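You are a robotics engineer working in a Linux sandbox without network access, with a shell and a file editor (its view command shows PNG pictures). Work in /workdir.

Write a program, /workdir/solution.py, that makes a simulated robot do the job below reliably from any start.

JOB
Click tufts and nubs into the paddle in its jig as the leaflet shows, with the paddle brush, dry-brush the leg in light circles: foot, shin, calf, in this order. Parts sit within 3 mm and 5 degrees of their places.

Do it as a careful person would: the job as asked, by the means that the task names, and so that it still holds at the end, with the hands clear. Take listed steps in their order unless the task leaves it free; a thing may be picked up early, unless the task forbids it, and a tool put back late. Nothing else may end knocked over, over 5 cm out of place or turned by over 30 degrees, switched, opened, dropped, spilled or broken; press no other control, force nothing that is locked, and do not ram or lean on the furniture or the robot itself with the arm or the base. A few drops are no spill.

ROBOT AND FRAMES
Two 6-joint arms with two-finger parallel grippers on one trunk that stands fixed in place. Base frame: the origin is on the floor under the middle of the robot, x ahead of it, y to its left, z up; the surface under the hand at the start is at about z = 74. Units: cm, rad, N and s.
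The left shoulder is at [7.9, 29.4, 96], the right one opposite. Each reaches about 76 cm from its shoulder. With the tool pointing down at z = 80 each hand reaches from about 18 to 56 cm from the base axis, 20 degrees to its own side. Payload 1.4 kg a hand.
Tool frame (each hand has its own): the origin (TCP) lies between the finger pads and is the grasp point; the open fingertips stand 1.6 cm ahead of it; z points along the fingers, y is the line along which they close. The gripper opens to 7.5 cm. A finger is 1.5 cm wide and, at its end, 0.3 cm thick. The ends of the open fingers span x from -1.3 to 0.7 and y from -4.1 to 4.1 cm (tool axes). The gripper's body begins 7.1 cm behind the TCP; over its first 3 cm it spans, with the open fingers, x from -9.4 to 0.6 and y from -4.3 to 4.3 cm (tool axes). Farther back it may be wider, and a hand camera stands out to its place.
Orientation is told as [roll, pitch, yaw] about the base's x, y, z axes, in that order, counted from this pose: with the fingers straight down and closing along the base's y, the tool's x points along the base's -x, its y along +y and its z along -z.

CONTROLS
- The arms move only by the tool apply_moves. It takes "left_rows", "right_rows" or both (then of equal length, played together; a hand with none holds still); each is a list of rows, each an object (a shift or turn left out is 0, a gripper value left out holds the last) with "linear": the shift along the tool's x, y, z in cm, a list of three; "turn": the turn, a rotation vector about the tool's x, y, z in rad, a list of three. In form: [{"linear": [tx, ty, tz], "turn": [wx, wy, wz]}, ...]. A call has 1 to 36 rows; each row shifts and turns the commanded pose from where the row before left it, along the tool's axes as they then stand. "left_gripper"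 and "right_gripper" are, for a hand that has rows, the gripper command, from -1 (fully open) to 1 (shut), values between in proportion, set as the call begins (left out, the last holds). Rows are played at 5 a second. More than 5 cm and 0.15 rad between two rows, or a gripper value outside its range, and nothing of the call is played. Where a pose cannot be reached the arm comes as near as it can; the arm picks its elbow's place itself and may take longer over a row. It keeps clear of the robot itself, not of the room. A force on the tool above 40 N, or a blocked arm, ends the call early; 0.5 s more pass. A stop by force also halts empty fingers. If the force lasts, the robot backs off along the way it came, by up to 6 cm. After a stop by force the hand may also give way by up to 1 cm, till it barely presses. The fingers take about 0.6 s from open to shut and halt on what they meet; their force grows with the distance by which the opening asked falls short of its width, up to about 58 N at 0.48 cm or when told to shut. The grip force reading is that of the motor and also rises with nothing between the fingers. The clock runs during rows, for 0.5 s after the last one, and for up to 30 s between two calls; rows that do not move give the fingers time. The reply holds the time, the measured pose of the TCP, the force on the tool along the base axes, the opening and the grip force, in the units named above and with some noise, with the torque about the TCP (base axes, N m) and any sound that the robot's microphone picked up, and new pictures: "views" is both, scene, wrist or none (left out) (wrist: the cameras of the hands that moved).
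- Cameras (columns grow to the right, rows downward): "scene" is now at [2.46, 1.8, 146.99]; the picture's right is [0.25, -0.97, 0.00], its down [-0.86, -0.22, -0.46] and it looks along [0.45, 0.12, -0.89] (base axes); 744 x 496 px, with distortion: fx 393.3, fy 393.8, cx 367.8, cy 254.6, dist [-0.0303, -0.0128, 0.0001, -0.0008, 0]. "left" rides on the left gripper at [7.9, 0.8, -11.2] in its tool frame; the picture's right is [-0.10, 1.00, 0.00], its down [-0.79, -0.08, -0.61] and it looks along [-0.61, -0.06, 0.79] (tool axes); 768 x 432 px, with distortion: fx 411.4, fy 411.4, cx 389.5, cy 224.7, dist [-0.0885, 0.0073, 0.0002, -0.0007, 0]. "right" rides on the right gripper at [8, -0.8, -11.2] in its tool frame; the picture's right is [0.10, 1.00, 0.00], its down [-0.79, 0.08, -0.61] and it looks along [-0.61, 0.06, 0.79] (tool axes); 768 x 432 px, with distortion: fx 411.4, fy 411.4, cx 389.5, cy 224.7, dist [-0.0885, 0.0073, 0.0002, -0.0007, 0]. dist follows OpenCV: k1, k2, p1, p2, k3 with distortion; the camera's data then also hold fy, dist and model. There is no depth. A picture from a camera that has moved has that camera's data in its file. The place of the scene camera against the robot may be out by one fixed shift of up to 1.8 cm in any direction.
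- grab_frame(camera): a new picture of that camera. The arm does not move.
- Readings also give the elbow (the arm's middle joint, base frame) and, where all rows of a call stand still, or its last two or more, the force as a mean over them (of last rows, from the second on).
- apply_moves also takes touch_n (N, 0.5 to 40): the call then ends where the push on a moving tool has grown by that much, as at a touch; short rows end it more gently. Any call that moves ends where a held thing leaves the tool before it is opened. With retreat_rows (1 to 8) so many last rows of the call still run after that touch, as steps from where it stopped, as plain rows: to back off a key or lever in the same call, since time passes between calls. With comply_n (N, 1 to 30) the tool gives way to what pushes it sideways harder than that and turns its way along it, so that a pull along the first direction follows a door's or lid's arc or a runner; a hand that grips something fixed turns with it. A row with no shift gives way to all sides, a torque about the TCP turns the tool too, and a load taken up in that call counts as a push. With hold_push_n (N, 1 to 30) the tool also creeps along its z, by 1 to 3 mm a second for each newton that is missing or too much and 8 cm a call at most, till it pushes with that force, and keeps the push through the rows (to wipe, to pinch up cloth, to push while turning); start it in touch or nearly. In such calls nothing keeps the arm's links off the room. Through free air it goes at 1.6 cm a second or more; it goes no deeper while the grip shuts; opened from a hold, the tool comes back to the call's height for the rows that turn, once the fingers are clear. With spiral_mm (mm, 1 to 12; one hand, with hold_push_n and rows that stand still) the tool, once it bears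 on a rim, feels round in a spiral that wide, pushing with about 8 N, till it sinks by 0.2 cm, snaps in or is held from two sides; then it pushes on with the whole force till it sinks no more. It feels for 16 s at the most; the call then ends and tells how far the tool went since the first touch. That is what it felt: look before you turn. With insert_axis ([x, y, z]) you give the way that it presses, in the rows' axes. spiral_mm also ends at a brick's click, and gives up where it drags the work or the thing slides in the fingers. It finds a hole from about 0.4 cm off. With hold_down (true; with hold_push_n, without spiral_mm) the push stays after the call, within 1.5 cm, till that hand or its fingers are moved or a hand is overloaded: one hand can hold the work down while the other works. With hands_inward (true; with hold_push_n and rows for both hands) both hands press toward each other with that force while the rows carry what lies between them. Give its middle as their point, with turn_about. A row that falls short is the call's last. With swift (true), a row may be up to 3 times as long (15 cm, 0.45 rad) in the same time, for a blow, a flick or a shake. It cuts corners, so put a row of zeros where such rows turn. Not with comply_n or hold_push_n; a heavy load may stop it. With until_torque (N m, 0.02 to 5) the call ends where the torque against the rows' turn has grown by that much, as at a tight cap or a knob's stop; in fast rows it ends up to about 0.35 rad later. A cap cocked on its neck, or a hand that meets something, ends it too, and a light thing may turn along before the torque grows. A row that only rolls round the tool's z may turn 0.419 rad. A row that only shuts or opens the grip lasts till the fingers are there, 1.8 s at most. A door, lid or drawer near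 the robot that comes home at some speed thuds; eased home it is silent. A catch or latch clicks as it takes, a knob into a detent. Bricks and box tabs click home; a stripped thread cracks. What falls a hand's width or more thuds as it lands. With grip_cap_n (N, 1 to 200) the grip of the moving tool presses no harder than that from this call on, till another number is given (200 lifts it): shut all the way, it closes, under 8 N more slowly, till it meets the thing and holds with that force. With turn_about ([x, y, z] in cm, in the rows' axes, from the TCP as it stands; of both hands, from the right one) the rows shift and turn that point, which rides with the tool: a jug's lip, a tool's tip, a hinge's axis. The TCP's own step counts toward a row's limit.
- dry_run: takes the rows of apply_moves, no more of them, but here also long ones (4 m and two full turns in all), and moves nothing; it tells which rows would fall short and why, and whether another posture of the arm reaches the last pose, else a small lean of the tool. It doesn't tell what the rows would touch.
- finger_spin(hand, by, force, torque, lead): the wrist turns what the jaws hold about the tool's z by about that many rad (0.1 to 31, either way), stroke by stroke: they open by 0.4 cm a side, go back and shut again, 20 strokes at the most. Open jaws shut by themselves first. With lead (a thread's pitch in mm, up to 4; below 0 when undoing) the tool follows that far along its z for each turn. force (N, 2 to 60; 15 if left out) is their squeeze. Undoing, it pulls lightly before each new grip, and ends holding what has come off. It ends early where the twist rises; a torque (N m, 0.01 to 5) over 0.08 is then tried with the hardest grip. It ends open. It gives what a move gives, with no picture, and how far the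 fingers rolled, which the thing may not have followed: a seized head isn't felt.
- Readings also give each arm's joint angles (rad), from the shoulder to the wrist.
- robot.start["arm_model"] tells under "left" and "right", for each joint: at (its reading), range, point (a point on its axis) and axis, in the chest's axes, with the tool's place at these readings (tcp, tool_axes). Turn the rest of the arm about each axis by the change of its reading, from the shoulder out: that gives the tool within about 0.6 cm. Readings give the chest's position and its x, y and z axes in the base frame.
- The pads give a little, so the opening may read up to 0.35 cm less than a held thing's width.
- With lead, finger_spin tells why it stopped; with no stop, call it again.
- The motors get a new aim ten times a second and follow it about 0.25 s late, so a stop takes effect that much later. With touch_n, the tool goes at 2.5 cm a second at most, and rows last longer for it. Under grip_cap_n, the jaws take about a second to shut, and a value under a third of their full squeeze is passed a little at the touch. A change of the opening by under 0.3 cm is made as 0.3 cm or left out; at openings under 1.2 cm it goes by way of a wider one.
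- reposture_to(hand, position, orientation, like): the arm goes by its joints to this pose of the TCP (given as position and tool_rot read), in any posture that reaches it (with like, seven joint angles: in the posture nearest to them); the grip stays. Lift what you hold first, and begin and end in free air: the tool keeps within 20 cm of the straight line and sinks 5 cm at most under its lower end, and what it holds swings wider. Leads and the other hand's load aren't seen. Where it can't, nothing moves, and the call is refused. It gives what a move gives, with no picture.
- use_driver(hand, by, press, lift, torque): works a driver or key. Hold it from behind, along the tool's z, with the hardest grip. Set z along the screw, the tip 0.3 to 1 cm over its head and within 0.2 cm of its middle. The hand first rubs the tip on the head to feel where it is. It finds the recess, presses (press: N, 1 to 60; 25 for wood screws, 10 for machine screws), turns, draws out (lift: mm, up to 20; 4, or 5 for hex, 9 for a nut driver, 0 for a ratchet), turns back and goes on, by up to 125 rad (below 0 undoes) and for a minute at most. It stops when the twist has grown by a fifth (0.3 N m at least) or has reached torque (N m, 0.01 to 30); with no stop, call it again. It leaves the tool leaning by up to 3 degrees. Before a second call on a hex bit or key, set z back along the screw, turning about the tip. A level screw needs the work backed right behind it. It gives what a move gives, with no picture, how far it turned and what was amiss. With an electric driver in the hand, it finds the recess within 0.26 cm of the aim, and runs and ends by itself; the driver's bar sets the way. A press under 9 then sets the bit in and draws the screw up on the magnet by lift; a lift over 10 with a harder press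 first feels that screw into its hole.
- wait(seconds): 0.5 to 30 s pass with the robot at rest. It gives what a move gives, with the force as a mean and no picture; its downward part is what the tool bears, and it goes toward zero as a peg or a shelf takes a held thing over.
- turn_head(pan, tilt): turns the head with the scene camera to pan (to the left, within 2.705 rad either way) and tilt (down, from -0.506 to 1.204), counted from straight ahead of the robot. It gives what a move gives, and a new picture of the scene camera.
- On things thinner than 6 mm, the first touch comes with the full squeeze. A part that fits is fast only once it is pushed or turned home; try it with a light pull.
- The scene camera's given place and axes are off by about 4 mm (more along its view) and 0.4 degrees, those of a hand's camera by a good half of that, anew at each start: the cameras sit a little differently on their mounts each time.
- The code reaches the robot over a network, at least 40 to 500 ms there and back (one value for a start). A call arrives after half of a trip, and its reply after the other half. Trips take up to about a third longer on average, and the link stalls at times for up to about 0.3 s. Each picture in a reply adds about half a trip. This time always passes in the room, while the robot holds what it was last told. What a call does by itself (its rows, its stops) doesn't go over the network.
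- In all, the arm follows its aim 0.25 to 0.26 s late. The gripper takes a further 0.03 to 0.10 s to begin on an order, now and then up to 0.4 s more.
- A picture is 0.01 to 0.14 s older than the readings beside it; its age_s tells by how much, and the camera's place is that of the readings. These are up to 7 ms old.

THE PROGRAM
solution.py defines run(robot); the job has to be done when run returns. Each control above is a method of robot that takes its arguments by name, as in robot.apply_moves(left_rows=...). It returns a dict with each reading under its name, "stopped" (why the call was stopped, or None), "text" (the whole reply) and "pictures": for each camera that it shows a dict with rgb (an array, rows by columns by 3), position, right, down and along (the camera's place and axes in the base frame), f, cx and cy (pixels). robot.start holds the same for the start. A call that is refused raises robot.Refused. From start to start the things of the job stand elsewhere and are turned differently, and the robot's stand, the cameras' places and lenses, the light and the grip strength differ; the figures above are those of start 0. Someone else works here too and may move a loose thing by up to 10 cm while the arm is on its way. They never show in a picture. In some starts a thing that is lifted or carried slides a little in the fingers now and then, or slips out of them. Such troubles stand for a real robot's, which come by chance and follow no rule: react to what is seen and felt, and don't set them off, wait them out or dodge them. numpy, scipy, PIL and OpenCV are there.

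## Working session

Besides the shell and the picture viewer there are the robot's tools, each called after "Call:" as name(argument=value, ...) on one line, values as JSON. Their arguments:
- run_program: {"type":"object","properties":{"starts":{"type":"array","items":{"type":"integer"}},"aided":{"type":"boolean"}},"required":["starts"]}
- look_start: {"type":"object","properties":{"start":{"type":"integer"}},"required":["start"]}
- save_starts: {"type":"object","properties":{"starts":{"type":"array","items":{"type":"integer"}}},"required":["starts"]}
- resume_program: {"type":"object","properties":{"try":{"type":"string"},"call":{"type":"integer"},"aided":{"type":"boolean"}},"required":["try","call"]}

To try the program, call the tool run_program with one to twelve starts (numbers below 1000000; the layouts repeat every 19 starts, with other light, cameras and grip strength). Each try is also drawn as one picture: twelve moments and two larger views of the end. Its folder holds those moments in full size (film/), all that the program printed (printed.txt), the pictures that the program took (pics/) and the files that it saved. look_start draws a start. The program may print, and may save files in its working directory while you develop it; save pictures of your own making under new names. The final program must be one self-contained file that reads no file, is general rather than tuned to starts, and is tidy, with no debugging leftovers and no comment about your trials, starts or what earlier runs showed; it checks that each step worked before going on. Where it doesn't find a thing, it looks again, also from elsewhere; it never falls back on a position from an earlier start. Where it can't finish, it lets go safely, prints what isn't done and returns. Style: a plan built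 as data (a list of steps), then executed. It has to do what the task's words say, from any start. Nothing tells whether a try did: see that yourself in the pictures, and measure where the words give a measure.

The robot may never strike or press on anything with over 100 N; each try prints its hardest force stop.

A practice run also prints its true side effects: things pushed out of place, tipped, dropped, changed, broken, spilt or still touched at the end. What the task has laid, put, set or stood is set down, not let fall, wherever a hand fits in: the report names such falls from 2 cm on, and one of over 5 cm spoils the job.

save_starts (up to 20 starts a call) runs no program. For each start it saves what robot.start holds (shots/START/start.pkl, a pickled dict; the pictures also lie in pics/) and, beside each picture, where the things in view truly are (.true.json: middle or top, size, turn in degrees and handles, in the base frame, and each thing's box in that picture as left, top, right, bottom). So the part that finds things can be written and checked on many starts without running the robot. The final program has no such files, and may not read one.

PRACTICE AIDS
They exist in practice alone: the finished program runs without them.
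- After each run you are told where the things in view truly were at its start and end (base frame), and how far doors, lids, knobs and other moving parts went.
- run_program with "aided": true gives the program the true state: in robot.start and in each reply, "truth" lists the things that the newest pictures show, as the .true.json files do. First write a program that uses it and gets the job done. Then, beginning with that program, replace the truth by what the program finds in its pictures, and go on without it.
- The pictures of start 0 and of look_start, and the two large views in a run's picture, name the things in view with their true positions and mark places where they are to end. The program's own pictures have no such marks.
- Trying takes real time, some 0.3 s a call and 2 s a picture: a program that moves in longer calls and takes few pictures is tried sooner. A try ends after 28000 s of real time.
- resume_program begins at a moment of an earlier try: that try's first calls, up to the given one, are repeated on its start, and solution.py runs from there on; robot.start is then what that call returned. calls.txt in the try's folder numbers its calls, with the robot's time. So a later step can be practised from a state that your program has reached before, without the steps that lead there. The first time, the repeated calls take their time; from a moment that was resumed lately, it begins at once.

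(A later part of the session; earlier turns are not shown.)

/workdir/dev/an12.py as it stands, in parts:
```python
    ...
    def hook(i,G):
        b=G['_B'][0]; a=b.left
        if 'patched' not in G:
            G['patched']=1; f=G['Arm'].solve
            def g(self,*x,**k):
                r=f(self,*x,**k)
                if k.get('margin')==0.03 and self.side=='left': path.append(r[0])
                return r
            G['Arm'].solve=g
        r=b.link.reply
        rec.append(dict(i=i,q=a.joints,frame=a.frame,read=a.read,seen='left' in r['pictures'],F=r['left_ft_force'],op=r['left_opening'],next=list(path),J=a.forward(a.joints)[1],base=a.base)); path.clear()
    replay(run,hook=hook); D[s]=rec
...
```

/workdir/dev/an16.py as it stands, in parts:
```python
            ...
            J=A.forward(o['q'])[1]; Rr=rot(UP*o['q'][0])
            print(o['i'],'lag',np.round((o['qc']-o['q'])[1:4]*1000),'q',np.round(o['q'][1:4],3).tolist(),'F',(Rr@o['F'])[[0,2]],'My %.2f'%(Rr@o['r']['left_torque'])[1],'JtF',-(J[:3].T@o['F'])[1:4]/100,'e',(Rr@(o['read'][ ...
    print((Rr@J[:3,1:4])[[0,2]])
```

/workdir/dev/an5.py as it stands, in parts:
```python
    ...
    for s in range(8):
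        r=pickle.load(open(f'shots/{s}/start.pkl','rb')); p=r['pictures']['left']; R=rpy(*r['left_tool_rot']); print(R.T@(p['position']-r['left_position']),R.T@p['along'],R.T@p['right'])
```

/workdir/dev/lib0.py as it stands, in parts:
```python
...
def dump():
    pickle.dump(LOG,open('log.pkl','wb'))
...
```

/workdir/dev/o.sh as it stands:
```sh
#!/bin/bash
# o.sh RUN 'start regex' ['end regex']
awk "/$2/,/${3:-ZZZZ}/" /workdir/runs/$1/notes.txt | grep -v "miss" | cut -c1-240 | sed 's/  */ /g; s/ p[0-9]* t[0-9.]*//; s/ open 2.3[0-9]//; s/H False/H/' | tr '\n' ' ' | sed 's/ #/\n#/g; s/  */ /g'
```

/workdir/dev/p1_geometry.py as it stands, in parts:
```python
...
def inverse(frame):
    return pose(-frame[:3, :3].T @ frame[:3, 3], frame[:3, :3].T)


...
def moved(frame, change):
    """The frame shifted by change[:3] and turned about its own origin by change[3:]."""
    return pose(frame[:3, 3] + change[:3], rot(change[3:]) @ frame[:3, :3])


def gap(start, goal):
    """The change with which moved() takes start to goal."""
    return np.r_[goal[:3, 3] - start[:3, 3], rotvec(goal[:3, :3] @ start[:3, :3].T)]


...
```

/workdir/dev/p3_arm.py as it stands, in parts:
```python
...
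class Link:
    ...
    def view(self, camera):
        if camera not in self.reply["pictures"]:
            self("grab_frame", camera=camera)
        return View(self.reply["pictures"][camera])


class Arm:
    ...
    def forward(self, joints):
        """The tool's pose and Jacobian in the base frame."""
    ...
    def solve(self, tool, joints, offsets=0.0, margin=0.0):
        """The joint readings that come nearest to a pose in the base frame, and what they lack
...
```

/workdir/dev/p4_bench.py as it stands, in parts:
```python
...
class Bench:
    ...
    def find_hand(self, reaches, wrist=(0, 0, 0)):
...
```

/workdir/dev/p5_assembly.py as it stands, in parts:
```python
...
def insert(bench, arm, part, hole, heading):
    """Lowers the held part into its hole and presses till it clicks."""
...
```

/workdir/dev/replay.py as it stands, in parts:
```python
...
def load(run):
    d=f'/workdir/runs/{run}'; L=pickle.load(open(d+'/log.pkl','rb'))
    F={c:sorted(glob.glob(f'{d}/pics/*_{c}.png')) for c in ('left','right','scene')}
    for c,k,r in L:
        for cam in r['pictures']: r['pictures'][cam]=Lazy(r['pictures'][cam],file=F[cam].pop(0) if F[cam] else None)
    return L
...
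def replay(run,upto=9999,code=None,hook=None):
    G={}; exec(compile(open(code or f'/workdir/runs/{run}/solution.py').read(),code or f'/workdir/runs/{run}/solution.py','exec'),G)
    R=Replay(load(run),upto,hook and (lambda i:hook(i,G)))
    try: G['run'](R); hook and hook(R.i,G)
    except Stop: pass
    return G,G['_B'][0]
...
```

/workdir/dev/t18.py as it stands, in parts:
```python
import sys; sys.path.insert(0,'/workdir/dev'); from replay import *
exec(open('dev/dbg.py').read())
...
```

```bash
cd /workdir && dev/o.sh 016_start100 'first right hole' 'first left hole'; echo; grep -n "heard\|stopped" runs/016_start100/notes.txt runs/016_start108/notes.txt | cut -c1-200;  echo; dev/o.sh 016_start110 'third left hole'
```

```text
== click a dark part into the first right hole PICK left dark [-14.30 -17.00 75.90] [-0.80 0.28 1.00 0.10] 
#60 L13 open 3.60 F[0.1, 0.3, 2.0] fix [0.08 0.20 0.01] [0.89 0.39 -0.14] tip [-14.36 -16.74 80.67] sup 0.78 part dark 0.88 [-0.02 0.00 0.00 0.00 0.00 0.00] paddle [0.13 0.11 0.67] 
#61 L5 open 3.60 F[-0.8, 0.2, 2.0] fix [0.10 0.07 -0.01] [-0.11 0.01 0.10] tip [-14.08 -17.04 78.28] sup 0.77 
#62 L2 open 1.59 F[2.7, -1.6, 5.7] fix [0.04 0.00 -0.02] [0.25 0.04 0.22] tip [-14.05 -17.12 78.22] sup 0.76 part dark 0.97 [0.02 0.01 0.00 0.04 0.49 0.00] paddle [0.13 0.11 0.67] INSERT first right 0.5 
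#63 L24 open 1.59 F[-1.0, 0.3, 0.7] fix [-0.12 -0.43 0.15] [-0.65 -0.50 -0.45] tip [3.44 -2.24 83.45] sup 0.95 fix [0.06 -0.01 -0.01] [0.05 0.10 0.09] tip [3.50 -2.25 83.45] sup 0.96 part dark 0.93 [-0.02 -0.01 -0.01 -0.26 -0.06 -0.03] paddle [0.18 0.10 0.75] 
#64 L5 open 1.59 F[-0.3, -0.1, 1.3] fix [0.05 0.00 0.00] [-0.02 -0.04 0.07] tip [3.96 -1.60 81.60] sup 0.95 fix [0.02 -0.01 -0.00] [0.02 0.05 -0.07] tip [3.98 -1.61 81.60] sup 0.96 part dark 0.95 [-0.00 -0.01 -0.00 -0.21 -0.01 -0.07] paddle [0.20 0.10 0.66] 
#65 L2 open 1.59 F[-0.6, 0.2, 1.4] fix [-0.02 -0.00 0.01] [0.02 0.01 0.01] tip [4.01 -1.51 81.10] sup 0.96 fix [0.01 -0.00 -0.00] [0.01 0.01 -0.02] tip [4.02 -1.51 81.10] sup 0.95 part dark 0.99 [0.00 -0.01 0.00 -0.28 -0.06 -0.04] paddle [0.21 0.10 0.63] 
#66 L6 open 1.59 F[0.2, -1.1, 7.6] fix [0.07 -0.00 0.05] [-0.21 -0.12 -0.14] tip [3.96 -1.47 79.91] sup 0.95 fix [0.01 0.02 -0.01] [0.03 -0.01 0.01] tip [3.96 -1.45 79.90] sup 0.95 part dark 0.57 [0.02 -0.00 0.01 -0.14 -0.11 0.06] paddle [0.21 0.12 0.64] 
#67 L6 open 1.59 F[-0.9, -3.6, 22.6] heard: snap fix [0.10 -0.06 0.25] [-0.05 -0.37 -0.00] tip [3.95 -1.47 79.80] sup 0.94 fix [0.01 0.00 -0.00] [0.03 0.00 0.02] tip [3.96 -1.46 79.79] sup 0.94 part dark 0.64 [-0.01 0.01 -0.01 0.10 0.06 0.01] paddle [0.22 0.12 0.69] 
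#68 L2 open 1.59 F[-5.1, 1.9, 0.5] heard: pop 
#69 L1 open 2.09 F[-2.6, 0.8, -0.5] 
#70 L7 open 2.09 F[-0.6, 0.3, -2.3] fix [-0.07 0.09 -0.49] [0.39 0.63 0.52] tip [3.87 -1.50 84.78] sup 0.89 fix [-0.03 0.04 0.01] [-0.17 -0.09 -0.16] tip [3.83 -1.46 84.79] sup 0.9 INSERTED True == click a dark part into the first left hole 
runs/016_start100/notes.txt:72:  #21 p20 t48.9  L6 open 1.23 F[-1.6, 1.0, 25.8] heard: snap
runs/016_start100/notes.txt:119:  #33 p30 t77.1  L6 open 1.23 F[-0.9, -0.5, 11.1] heard: snap
runs/016_start100/notes.txt:170:  #45 p40 t104.3  L5 open 1.24 F[-3.2, -0.9, 23.1] heard: snap
runs/016_start100/notes.txt:214:  #56 p49 t130.9  L6 open 1.60 F[-1.0, -1.1, 24.2] heard: snap
runs/016_start100/notes.txt:258:  #67 p58 t159.0  L6 open 1.59 F[-0.9, -3.6, 22.6] heard: snap
runs/016_start100/notes.txt:263:  #68 p58 t160.6  L2 open 1.59 F[-5.1, 1.9, 0.5] heard: pop
runs/016_start100/notes.txt:302:  #78 p67 t187.6  L6 open 1.60 F[-0.8, 1.5, 23.9] heard: snap
runs/016_start100/notes.txt:351:  #90 p77 t215.6  L6 open 1.60 F[-0.5, -0.3, 24.9] heard: snap
runs/016_start100/notes.txt:398:  #102 p87 t243.7  L6 open 1.61 F[-3.7, 1.5, 26.1] heard: snap
runs/016_start100/notes.txt:460:  #117 p100 t276.6  L6 open 1.61 F[-2.4, -0.1, 24.6] heard: snap
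runs/016_start100/notes.txt:509:  #129 p110 t305.2  L6 open 1.61 F[-2.6, 0.8, 23.1] heard: snap
runs/016_start100/notes.txt:567:  #144 p123 t338.4  L5 open 1.64 F[-5.0, 0.5, 23.2] heard: snap
runs/016_start100/notes.txt:606:  #154 p131 t363.2  L6 open 1.61 F[-2.2, -1.4, 11.9] heard: snap
runs/016_start100/notes.txt:642:  #171 p140 t409.1  R24 open 1.51 F[-2.2, -1.2, 0.0] heard: thud
runs/016_start108/notes.txt:48:  #15 p15 t33.5  L6 open 1.22 F[-1.4, -0.2, 23.9] heard: snap
runs/016_start108/notes.txt:100:  #27 p25 t56.2  L6 open 1.26 F[-1.8, -1.5, 23.7] heard: snap
runs/016_start108/notes.txt:147:  #39 p35 t80.2  L6 open 1.22 F[-4.0, 0.8, 26.6] heard: snap
runs/016_start108/notes.txt:214:  #55 p49 t109.5  L7 open 1.62 F[-1.4, -0.1, 22.0] heard: snap
runs/016_start108/notes.txt:268:  #68 p60 t136.9  L10 open 1.58 F[-1.3, -1.9, 26.4] heard: snap
runs/016_start108/notes.txt:273:  #69 p60 t138.1  L2 open 1.58 F[-5.2, 1.7, 0.3] heard: pop
runs/016_start108/notes.txt:318:  #81 p71 t163.6  L6 open 1.62 F[-3.4, 2.2, 20.5] heard: snap
runs/016_start108/notes.txt:367:  #93 p81 t186.9  L6 open 1.62 F[-4.6, 1.6, 22.5] heard: snap
runs/016_start108/notes.txt:411:  #104 p90 t209.1  L7 open 1.62 F[-4.9, 0.5, 26.0] heard: snap
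runs/016_start108/notes.txt:460:  #116 p100 t232.8  L6 open 1.62 F[-3.6, 1.5, 21.8] heard: snap
runs/016_start108/notes.txt:504:  #127 p109 t255.7  L6 open 1.58 F[-3.9, 1.1, 22.7] heard: snap
runs/016_start108/notes.txt:548:  #138 p118 t278.1  L6 open 1.62 F[-4.8, 1.2, 26.6] heard: snap
runs/016_start108/notes.txt:592:  #149 p127 t301.9  L8 open 1.62 F[-6.9, 2.2, 25.9] heard: snap
runs/016_start108/notes.txt:628:  #166 p136 t342.6  R24 open 1.51 F[-2.1, -1.9, 0.0] heard: thud

== click a dark part into the third left hole PICK left dark [0.70 -22.50 75.90] [-0.70 0.40 1.00 0.10] 
#92 L11 open 3.61 F[-2.1, 2.2, -0.9] fix [-0.51 0.75 -0.50] [0.29 0.55 -0.12] tip [-0.10 -21.64 79.51] sup 0.69 part dark 0.92 [-0.01 0.01 0.00 0.00 0.00 0.00] paddle [0.12 -0.03 -1.35] 
#93 L4 open 3.61 F[-5.1, 4.7, 2.0] LOOK FAILED 0.09 
#94 L2 open 3.61 F[-3.1, 2.4, -2.7] stops so far: 1, the hardest at 40 N | stopped in row 2 (left hand): the force on the tool passed its limit at 40 N (the readings are from after the stop); the commanded pose is now the meas fix [-1.00 0.92 -0.04] [0.16 -0.08 0.38] tip [-1.23 -20.74 77.56] sup 0.82 
#95 L7 open 3.61 F[4.9, -4.7, 0.0] stops so far: 2, the hardest at 40 N | stopped in row 5 (left hand): the force on the tool passed its limit at 40 N (the readings are from after the stop); the commanded pose is now the measu fix [0.01 0.03 0.03] [-0.06 -0.10 0.02] tip [-0.39 -21.41 77.39] sup 0.82 
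#96 L4 open 3.61 F[4.2, -3.2, -2.4] stops so far: 3, the hardest at 40 N | stopped in row 3 (left hand): the force on the tool passed its limit at 40 N (the readings are from after the stop); the commanded pose is now the meas fix [-0.00 -0.02 0.04] [0.14 0.17 -0.06] tip [-0.38 -21.42 77.01] sup 0.81 
#97 L4 open 3.61 F[4.9, -4.7, -1.2] stops so far: 4, the hardest at 40 N | stopped in row 3 (left hand): the force on the tool passed its limit at 40 N (the readings are from after the stop); the commanded pose is now the meas fix [0.24 -0.19 0.31] [-0.50 -0.62 -0.03] tip [-0.13 -21.61 77.07] sup 0.82 
#98 L2 open 1.54 F[-4.3, 3.4, -0.5] stops so far: 4, the hardest at 40 N fix [-0.09 0.06 -0.28] [0.34 0.72 -0.20] tip [0.22 -21.89 77.44] sup 0.76 part dark 0.83 [0.15 -0.11 0.01 1.75 3.59 0.00] paddle [0.12 -0.03 -1.35] INSERT third left -0.27 
#99 L20 open 1.54 F[1.7, -1.0, -2.3] stops so far: 5, the hardest at 40 N | stopped in row 4 (left hand): the force on the tool passed its limit at 40 N (the readings are from after the stop); the commanded pose is now the mea fix [-0.07 0.04 -0.16] [-0.02 -0.06 0.01] tip [0.09 -21.80 77.66] sup 0.81 part dark 0.68 [0.01 -0.02 0.03 -0.41 0.30 0.16] paddle [0.12 -0.03 -1.35] 
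#100 L36 open 1.54 F[1.5, -8.1, 3.7] stops so far: 5, the hardest at 40 N 
#101 L2 open 1.54 F[1.0, -8.9, 3.9] stops so far: 5, the hardest at 40 N LOOK FAILED 0.15 
#102 L2 open 1.54 F[1.0, -1.7, -0.2] stops so far: 5, the hardest at 40 N LOOK FAILED 0.14 
```

View /workdir/runs/016_start100/film.png

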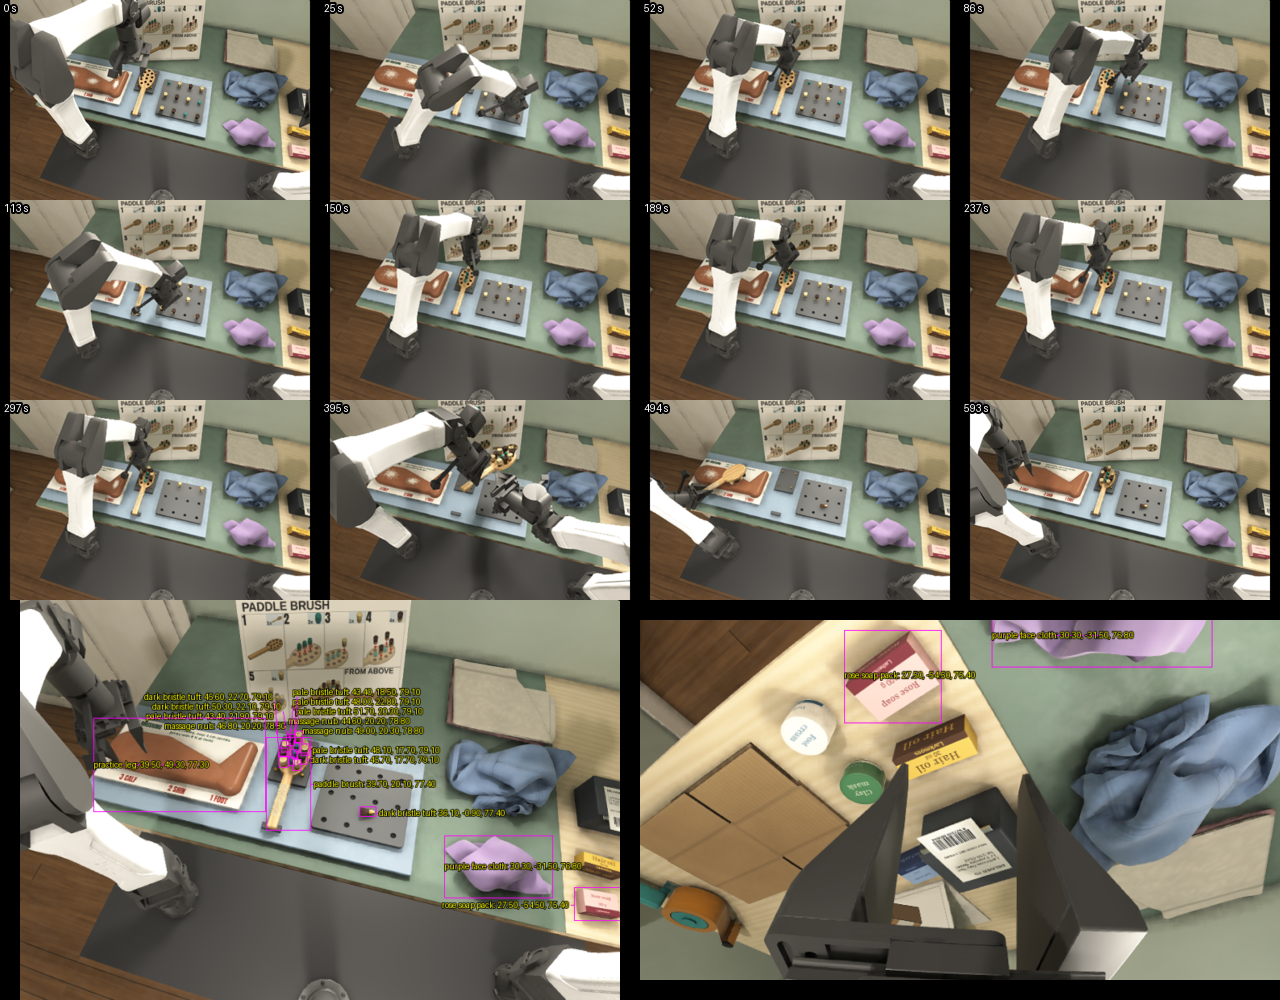

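```bash
cd /workdir && dev/o.sh 016_start110 'third right hole' 'third left hole' | tail -6; echo; python3 dev/replay.py 3 0.7 full 016_start110:91,92,93,94,97,99
```

```text
#86 L2 open 1.60 F[-5.0, 1.2, 0.4] fix [-0.01 0.02 -0.00] [-0.00 0.07 -0.06] tip [-0.93 -2.44 80.79] sup 0.85 fix [0.01 0.00 0.00] [0.01 0.01 -0.02] tip [-0.92 -2.44 80.79] sup 0.85 part dark 0.93 [-0.00 -0.01 0.00 -0.22 0.14 -0.04] paddle [0.10 -0.05 -1.53] 
#87 L6 open 1.60 F[-0.2, -0.1, 3.0] fix [0.01 0.01 0.02] [-0.04 -0.12 0.04] tip [-0.86 -2.49 79.85] sup 0.84 fix [-0.00 0.01 0.01] [0.01 0.04 0.02] tip [-0.86 -2.48 79.86] sup 0.84 part dark 0.69 [0.00 -0.02 0.01 -0.31 0.11 -0.01] paddle [0.10 -0.04 -1.39] 
#88 L6 open 1.60 F[-2.9, 1.6, 16.8] heard: snap fix [0.13 0.06 0.30] [-0.12 -0.33 0.15] tip [-0.90 -2.49 79.72] sup 0.84 fix [0.00 0.00 0.00] [0.01 0.03 -0.01] tip [-0.89 -2.49 79.73] sup 0.84 part dark 0.71 [0.01 0.01 0.00 -0.03 0.00 0.00] paddle [0.11 -0.04 -1.35] 
#89 L2 open 1.60 F[-0.7, 0.5, 2.6] 
#90 L1 open 2.10 F[-3.1, 1.5, 0.9] 
#91 L7 open 2.10 F[1.3, -1.3, -2.7] fix [-0.17 -0.08 -0.58] [0.27 0.11 -0.07] tip [-0.87 -2.50 84.53] sup 0.89 fix [0.01 0.01 0.01] [0.00 0.07 -0.03] tip [-0.86 -2.49 84.54] sup 0.89 INSERTED True == click a dark part into the third left hole 
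```

View /workdir/v/a.png

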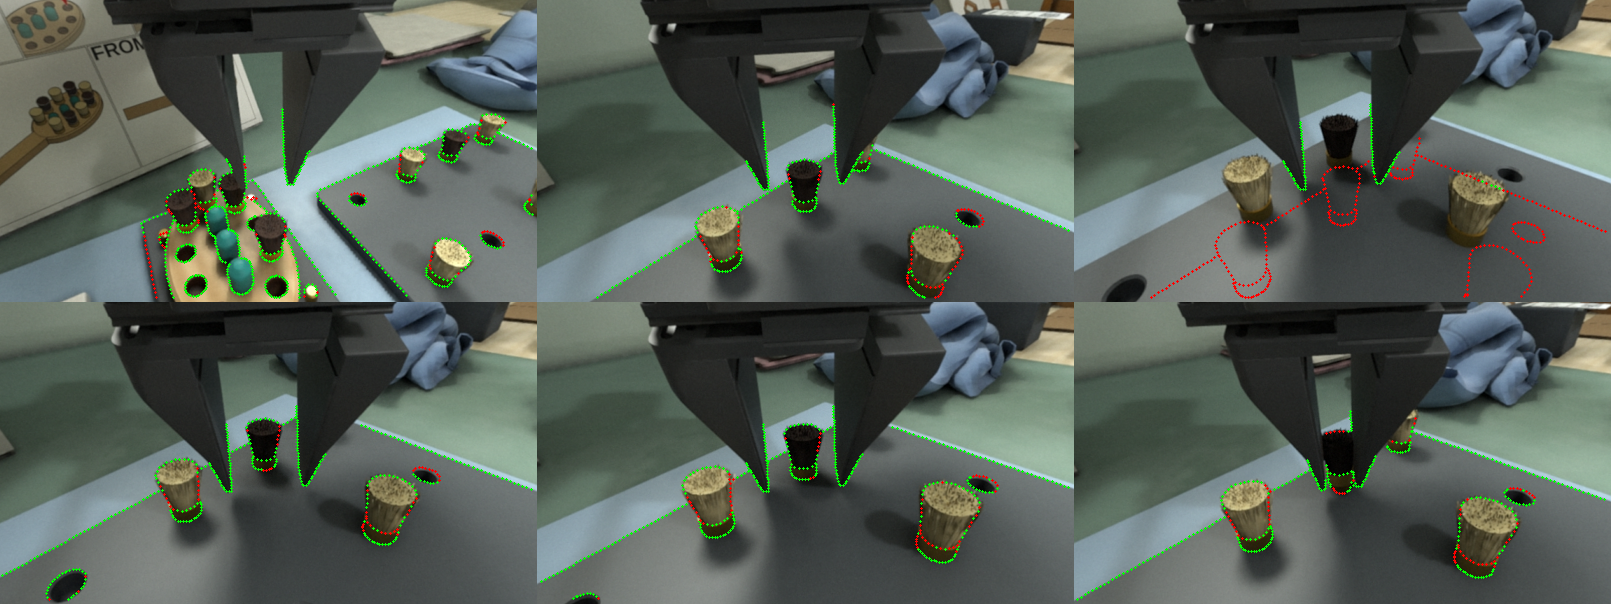

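View /workdir/runs/016_start110/film.png

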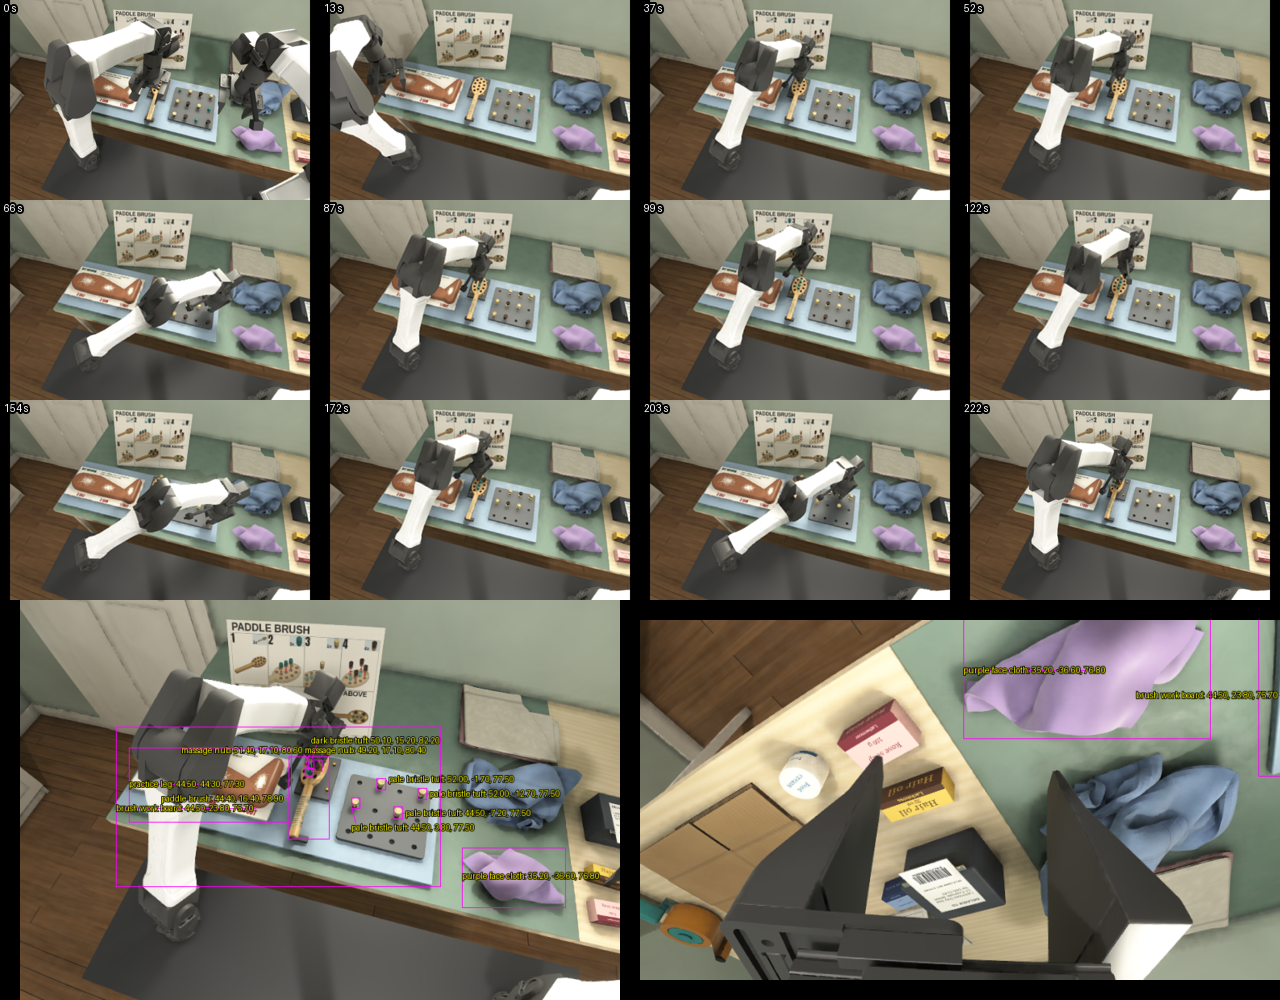

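```bash
cd /workdir && cat > /tmp/a.py <<'EOF'
import sys; sys.path.insert(0,'/workdir/dev'); from replay import *
np.set_printoptions(precision=3,suppress=True,linewidth=200)
def hook(i,G):
    if i in (31,32,33,34,70,71,72,73,91,92,93,94,95,96,97,98,99,100):
        b=G['_B'][0]; a=b.left; r=b.link.reply
        print(i,'q',list(np.round(a.joints,3)),'aim-q',list(np.round((a.aim-a.joints)*1000)),'off',list(np.round(a.offsets*1000)),r['left_position'],r['left_ft_force'],r['left_torque'],r['pictures'].get('left',{}).get('age_s'))
G,b=replay('016_start110',100,hook=hook)
print(b.left.limits)
L=load('016_start110'); print(L[93][1]); print(L[93][2]['text']); print(L[94][1]); print(L[94][2]['text'])
EOF
python3 /tmp/a.py 2>&1 | sed 's/np.float64(\([^)]*\))/\1/g' | cut -c1-700
```

```text
31 q [0.31, 0.684, 1.358, 0.723, 1.571, 0.265] aim-q [555.0, 380.0, -497.0, -2.0, -42.0, -238.0] off [1.0, -5.0, 13.0, 121.0, 41.0, -26.0] [51.47, 14.24, 86.76] [-0.5, 0.4, -1.9] [-0.03, -0.02, -0.01] 0.025
32 q [0.866, 1.072, 0.856, 0.727, 1.537, 0.037] aim-q [-1.0, 67.0, -86.0, 25.0, -8.0, -9.0] off [5.0, 6.0, 12.0, 132.0, 41.0, -25.0] [42.76, -14.29, 82.4] [3.4, -5.5, -0.3] [0.03, 0.01, 0.03] 0.051
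33 q [0.865, 1.138, 0.763, 0.742, 1.537, 0.037] aim-q [2.0, 4.0, 34.0, -35.0, -7.0, -9.0] off [6.0, 9.0, 11.0, 135.0, 42.0, -26.0] [43.54, -15.11, 81.61] [-3.9, 5.7, 0.7] [0.0, -0.01, 0.04] 0.045
34 q [0.866, 1.144, 0.785, 0.72, 1.537, 0.037] aim-q [0.0, -3.0, 12.0, -13.0, -7.0, -8.0] off [7.0, 10.0, 11.0, 135.0, 43.0, -26.0] [43.38, -15.06, 80.7] [-4.2, 5.3, 1.2] [0.0, 0.04, 0.02] 0.046
70 q [0.974, 0.97, 1.072, 0.692, 1.523, 0.026] aim-q [-718.0, -183.0, 130.0, 59.0, -85.0, -366.0] off [5.0, 0.0, 5.0, 142.0, 45.0, -27.0] [35.49, -15.01, 81.37] [1.0, -0.7, 1.9] [0.08, 0.07, 0.03] 0.048
71 q [0.257, 0.784, 1.211, 0.756, 1.444, -0.329] aim-q [-1.0, 20.0, 44.0, -75.0, -7.0, -12.0] off [6.0, -1.0, 2.0, 130.0, 43.0, -21.0] [54.92, 16.45, 86.23] [-6.6, 2.0, -0.9] [0.04, 0.03, 0.04] 0.048
72 q [0.256, 0.802, 1.258, 0.685, 1.444, -0.33] aim-q [-1.0, 1.0, 21.0, -29.0, -7.0, -12.0] off [6.0, -3.0, 1.0, 131.0, 42.0, -20.0] [55.02, 16.48, 84.27] [0.2, 0.4, 1.4] [0.04, 0.04, 0.03] 0.049
73 q [0.256, 0.804, 1.281, 0.662, 1.445, -0.331] aim-q [-2.0, 17.0, 21.0, -46.0, -7.0, -12.0] off [7.0, -3.0, 0.0, 134.0, 42.0, -19.0] [54.86, 16.54, 83.61] [1.2, -0.1, 1.0] [0.04, 0.07, 0.01] 0.026
91 q [0.378, 0.633, 1.419, 0.679, 1.546, 0.02] aim-q [316.0, 475.0, -673.0, 78.0, -21.0, 1.0] off [9.0, -3.0, 1.0, 133.0, 43.0, -21.0] [50.12, 11.99, 87.48] [1.3, -1.3, -2.7] [-0.02, -0.06, -0.03] 0.033
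92 q [0.695, 1.107, 0.764, 0.753, 1.526, 0.034] aim-q [2.0, 118.0, -194.0, 81.0, 1.0, -11.0] off [8.0, 4.0, -1.0, 148.0, 45.0, -23.0] [50.61, -8.33, 83.22] [-2.1, 2.2, -0.9] [0.03, 0.0, 0.01] 0.045
93 q [0.697, 1.207, 0.599, 0.797, 1.527, 0.033] aim-q [-0.0, 27.0, -124.0, 123.0, 0.0, -11.0] off [8.0, 4.0, -1.0, 148.0, 45.0, -23.0] [51.77, -9.45, 82.63] [-5.1, 4.7, 2.0] [0.01, -0.01, 0.03] 0.046
94 q [0.697, 1.235, 0.578, 0.867, 1.526, 0.033] aim-q [2.0, 54.0, -103.0, -60.0, -3.0, -11.0] off [9.0, 9.0, -9.0, 176.0, 49.0, -20.0] [50.58, -8.45, 81.14] [-3.1, 2.4, -2.7] [0.02, 0.02, -0.03] 0.021
95 q [0.697, 1.245, 0.572, 0.825, 1.528, 0.034] aim-q [2.0, 41.0, -97.0, 17.0, -5.0, -12.0] off [9.0, 12.0, -15.0, 184.0, 50.0, -19.0] [51.34, -9.09, 81.09] [4.9, -4.7, 0.0] [0.03, 0.04, 0.01] 0.025
96 q [0.698, 1.244, 0.592, 0.805, 1.53, 0.033] aim-q [1.0, 43.0, -117.0, 25.0, -7.0, -10.0] off [10.0, 14.0, -20.0, 187.0, 50.0, -18.0] [51.35, -9.08, 80.67] [4.2, -3.2, -2.4] [0.02, 0.01, 0.02] 0.032
97 q [0.698, 1.251, 0.586, 0.805, 1.53, 0.032] aim-q [0.0, 0.0, 0.0, 0.0, 0.0, 0.0] off [10.0, 14.0, -25.0, 181.0, 50.0, -18.0] [51.36, -9.09, 80.41] [4.9, -4.7, -1.2] [0.0, 0.01, -0.03] 0.046
98 q [0.698, 1.235, 0.597, 0.784, 1.532, 0.032] aim-q [-405.0, -783.0, 1225.0, -514.0, 32.0, 3.0] off [10.0, 16.0, -27.0, 183.0, 48.0, -20.0] [51.75, -9.39, 81.15] [-4.3, 3.4, -0.5] [-0.04, -0.02, -0.01] 0.051
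99 q [0.698, 1.226, 0.6, 0.79, 1.532, 0.032] aim-q [-367.0, -748.0, 1240.0, -568.0, 52.0, 32.0] off [10.0, 18.0, -30.0, 184.0, 46.0, -20.0] [51.69, -9.34, 81.53] [1.7, -1.0, -2.3] [0.02, 0.06, 0.04] 0.045
100 q [0.358, 0.481, 1.829, 0.176, 1.495, 0.094] aim-q [-27.0, -3.0, 11.0, 45.0, 89.0, -30.0] off [10.0, 18.0, -30.0, 184.0, 46.0, -20.0] [49.86, 11.81, 85.63] [1.5, -8.1, 3.7] [0.04, 0.08, 0.0] 0.047
[[-2.58 3.02]
 [-1.54 2.06]
 [0.03 3.05]
 [-1.54 1.54]
 [0.03 3.11]
 [-2.06 2.06]]
{'left_rows': [{'linear': [0.038396829407773225, -0.024842656969546795, 0.585049828586989], 'turn': [-0.00015004779580068045, 0.00655863674603287, -0.0002881079235371051]}, {'linear': [0.03456868860354234, -0.024919932280035084, 0.5852841528462065], 'turn': [-0.0001500343743350772, 0.006557689474798107, -0.00028810699414473306]}, {'linear': [0.030715314814599992, -0.024998364127363004, 0.5855014399516136], 'turn': [-0.00015010536287089738, 0.006566932015577969, -0.0002880987199218273]}, {'linear': [0, 0, 0]}], 'views': 'wrist'}
clock: 202.8
left_position: [51.77, -9.45, 82.63]
left_tool_rot: [-0.064, -0.537, -0.658]
left_ft_force: [-5.1, 4.7, 2.0]
left_torque: [0.01, -0.01, 0.03]
left_opening: 3.61
left_gripper_force: 0.0
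left_joint angles: [0.696, 1.204, 0.0, 0.604, 0.794, 1.525, 0.033]
left_elbow: [26.4, 12.91, 105.42]
right_position: [27.23, -45.05, 97.86]
right_tool_rot: [-0.005, -0.103, -0.604]
right_ft_force: [-0.3, -0.4, -0.8]
right_torque: [-0.02, 0.0, -0.03]
right_opening: 7.5
right_gripper_force: 0.0
right_joint angles: [-0.613, 0.026, 0.0, 1.792, 1.22, 1.574, -0.01]
right_elbow: [8.21, -31.5, 122.4]
left joints allow a turn about the tool's z of: [2.094, -2.094]
chest position: [-0.01, 0.02, 95.99]
chest axes: [[1.0, 0.0, 0.0], [0.0, 1.0, 0.0], [0.0, 0.0, 1.0]]
head pan, tilt: [0.257, 1.056]
{'left_rows': [{'linear': [-0.4883860238051341, -0.049402947391889995, -0.8712205532959771], 'turn': [1.1578019739518287e-07, -1.2567271028526074e-05, -9.04557107152325e-09]}, {'linear': [-0.4825621872233228, -0.04945462518123733, -0.8748279328778565], 'turn': [2.1318566653518553e-05, -0.002155368109431444, -9.92041236066497e-07]}], 'views': 'wrist'}
clock: 204.4
left_position: [50.58, -8.45, 81.14]
left_tool_rot: [-0.061, -0.459, -0.66]
left_ft_force: [-3.1, 2.4, -2.7]
left_torque: [0.02, 0.02, -0.03]
left_opening: 3.61
left_gripper_force: 0.0
left_joint angles: [0.696, 1.232, 0.0, 0.585, 0.864, 1.527, 0.033]
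left_elbow: [26.61, 12.72, 104.8]
right_position: [27.23, -45.06, 97.86]
right_tool_rot: [-0.005, -0.103, -0.604]
right_ft_force: [-0.5, 0.5, -0.8]
right_torque: [-0.04, -0.02, 0.01]
right_opening: 7.5
right_gripper_force: 0.1
right_joint angles: [-0.613, 0.026, 0.0, 1.792, 1.22, 1.574, -0.01]
right_elbow: [8.21, -31.5, 122.4]
left joints allow a turn about the tool's z of: [2.094, -2.094]
chest position: [-0.01, 0.02, 95.99]
chest axes: [[1.0, 0.0, 0.0], [0.0, 1.0, 0.0], [0.0, 0.0, 1.0]]
head pan, tilt: [0.257, 1.056]
stops so far: 1, the hardest at 40 N
stopped in row 2 (left hand): the force on the tool passed its limit at 40 N (the readings are from after the stop); the commanded pose is now the measured one
```

```bash
cd /workdir && cat > /tmp/a.py <<'EOF'
import sys; sys.path.insert(0,'/workdir/dev'); from replay import *
from scipy.optimize import least_squares
D=[]
def hook(i,G):
    b=G['_B'][0] if G['_B'] else None
    if b and b.viewer is b.left and 'left' in b.link.reply['pictures']:
        a=b.left
        if i==93:
            import copy; keep=(a.offsets,a.base,a.doubt.copy(),a.slack,a.seen_from)
            print([b.find_hand((54,12),w) for w in [(0.11,0,0)]]); D.append((i,a.joints.copy(),a.frame,b.link.reply['left_ft_force']))
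            a.offsets,a.base,a.doubt,a.slack,a.seen_from=keep
        else: D.append((i,a.joints.copy(),a.frame,b.link.reply['left_ft_force']))
G,b=replay('016_start110',99,hook=hook); globals().update(G); a=b.left
def res(x,D):
    B=moved(a.base,np.r_[x[6:9],0,0,0])
    return np.array([gap(B@a.forward(q+x[:6])[0],T)*[1,1,1,20,20,20] for i,q,T,F in D])
x=least_squares(lambda x:res(x,[d for d in D if d[0]<90 and d[3][2]<6]).ravel(),np.zeros(9)).x
print(x*1000)
for d,r in zip(D,res(x,D)):
    if d[0]<12 or 28<d[0]<37 or d[0]>88:
        qt=a.solve(inverse(moved(a.base,np.r_[x[6:9],0,0,0]))@d[2],d[1]+.1)[0]
        print(d[0],d[1],r*[1,1,1,2.86,2.86,2.86],np.round((qt-d[1])*1000).astype(int))
EOF
python3 /tmp/a.py 2>&1 | cut -c1-200; ls runs/016_start110/pics | tail -12; tail -12 runs/016_start110/calls.txt | cut -c1-200
```

```text
[True]
[15.26 -0.40 -11.42 149.35 43.86 -15.10 704.75 -251.75 -91.19]
7 [0.59 0.64 1.23 0.98 1.57 0.01] [0.13 -0.24 -0.05 -0.19 -0.24 0.19] [ 18   5 -19 146  44  -9]
8 [0.59 0.54 1.48 0.73 1.54 0.02] [0.03 -0.17 -0.15 0.10 -0.08 -0.07] [ 19   5 -14 146  47 -13]
9 [0.91 0.74 1.43 0.56 1.54 0.04] [0.24 0.07 -0.18 0.31 0.29 -0.09] [ 10  12 -27 159  41 -22]
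10 [0.91 0.78 1.46 0.48 1.54 0.04] [0.24 0.14 -0.14 0.29 0.37 -0.02] [  8  10 -25 160  40 -21]
11 [0.91 0.78 1.46 0.48 1.54 0.04] [0.35 0.24 -0.15 0.28 0.34 0.18] [  5   9 -23 159  40 -21]
31 [0.31 0.68 1.36 0.72 1.57 0.27] [0.00 -0.01 -0.06 -0.22 -0.60 0.05] [ 15 -11   9 128  44 -14]
32 [0.87 1.07 0.86 0.73 1.54 0.04] [-0.14 0.36 -0.56 0.52 0.45 -0.19] [ 13  -2  12 140  42 -20]
33 [0.86 1.14 0.76 0.74 1.54 0.04] [-0.19 0.48 -0.44 0.38 0.22 -0.22] [ 12 -21  44 121  43 -22]
34 [0.87 1.14 0.78 0.72 1.54 0.04] [-0.14 0.55 -0.39 0.53 0.32 -0.09] [ 11 -15  32 132  43 -21]
35 [0.87 1.15 0.78 0.72 1.53 0.04] [-0.18 0.54 -0.45 0.52 0.27 -0.11] [ 12 -17  38 127  44 -21]
36 [0.35 0.57 1.61 0.51 1.58 0.16] [0.05 -0.07 0.21 -0.14 -0.18 0.05] [ 16  -4 -14 152  43 -13]
91 [0.38 0.63 1.42 0.68 1.55 0.02] [-0.05 -0.23 -0.09 -0.01 -0.43 0.02] [ 22  -4   0 135  48  -9]
92 [0.69 1.11 0.76 0.75 1.53 0.03] [-0.38 0.46 -0.56 0.19 0.14 -0.09] [ 14 -32  72 102  44 -19]
93 [0.70 1.21 0.60 0.80 1.53 0.03] [-2.06 1.99 -2.40 2.69 2.87 0.35] [ 13 -89 245  50  48 -12]
94 [0.70 1.24 0.58 0.87 1.53 0.03] [-1.38 1.37 -0.58 0.33 0.07 0.28] [  14 -146  297   -9   48  -13]
95 [0.70 1.25 0.57 0.82 1.53 0.03] [-1.36 1.41 -0.60 0.28 -0.03 0.31] [  13 -151  308  -17   49  -13]
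96 [0.70 1.24 0.59 0.81 1.53 0.03] [-1.37 1.39 -0.56 0.42 0.14 0.25] [  14 -140  284    0   49  -14]
97 [0.70 1.25 0.59 0.81 1.53 0.03] [-1.14 1.22 -0.25 -0.08 -0.48 0.22] [  13 -147  289  -12   49  -15]
98 [0.70 1.24 0.60 0.78 1.53 0.03] [-1.21 1.26 -0.54 0.26 0.24 0.03] [  12 -127  258   13   44  -18]
99 [0.70 1.23 0.60 0.79 1.53 0.03] [-1.27 1.30 -0.70 0.24 0.18 0.04] [  13 -132  273    1   44  -17]
120_left.json
120_left.png
121_left.json
121_left.png
122_left.json
122_left.png
123_left.json
123_left.png
125_left.json
125_left.png
126_left.json
126_left.png
91 198.1 s apply_moves
92 201.3 s apply_moves
93 202.8 s apply_moves
94 204.4 s apply_moves
95 206.0 s apply_moves
96 207.1 s apply_moves
97 208.3 s apply_moves
98 209.6 s apply_moves
99 211.0 s apply_moves
100 218.9 s apply_moves
101 220.0 s apply_moves
102 221.9 s apply_moves
```

```bash
cd /workdir && cat > dev/col.py <<'EOF'
"""collect (call, joints, seen pose, force) of the left arm for runs -> /tmp/col_RUN.pkl"""
import sys; sys.path.insert(0,'/workdir/dev'); from replay import *
for run in sys.argv[1:]:
    D=[]
    def hook(i,G):
        b=G['_B'][0] if G['_B'] else None
        if b and b.viewer is b.left and 'left' in b.link.reply['pictures'] and not b.paddle.holder:
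            a=b.left; D.append((i,a.joints.copy(),a.frame,b.link.reply['left_ft_force']))
    G,b=replay(run,99,hook=hook); a=b.left
    print(run,'base',G['inverse'](a.base)[:3,3],np.degrees(G['rotvec'](a.base[:3,:3])),'off',np.round(a.offsets*1000),'minq3',min(d[1][2] for d in D))
    pickle.dump(D,open(f'/tmp/col_{run}.pkl','wb'))
EOF
(python3 dev/col.py 016_start110 016_start111 016_start102 & python3 dev/col.py 016_start105 016_start100 016_start103; wait); for r in 110 100 105; do ls runs/016_start$r/pics/*.png | wc -l; done; grep -o "p[0-9]* t" runs/016_start110/notes.txt | tail -1
```

```text
016_start110 base [49.08 15.16 1.02] [0.00 0.00 0.32] off [10.00 18.00 -30.00 184.00 46.00 -20.00] minq3 0.571877644423148
016_start111 base [57.84 20.01 0.25] [0.00 0.00 0.12] off [-20.00 -14.00 11.00 -51.00 -42.00 40.00] minq3 0.4701943179628962
016_start102 base [50.03 20.40 0.30] [0.00 0.00 -0.05] off [-3.00 -3.00 3.00 58.00 -9.00 -11.00] minq3 0.7170797514834649
016_start105 base [55.70 5.73 -0.02] [0.00 0.00 0.06] off [1.00 4.00 1.00 36.00 22.00 -55.00] minq3 0.5502912775299329
016_start100 base [46.43 20.28 -0.08] [0.00 0.00 -0.06] off [-2.00 -2.00 5.00 -10.00 6.00 72.00] minq3 0.8985626754942151
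016_start103 base [51.59 25.62 0.12] [0.00 0.00 -0.18] off [4.00 -11.00 12.00 -15.00 29.00 30.00] minq3 0.7720205694314022
88
165
209
p87 t
```

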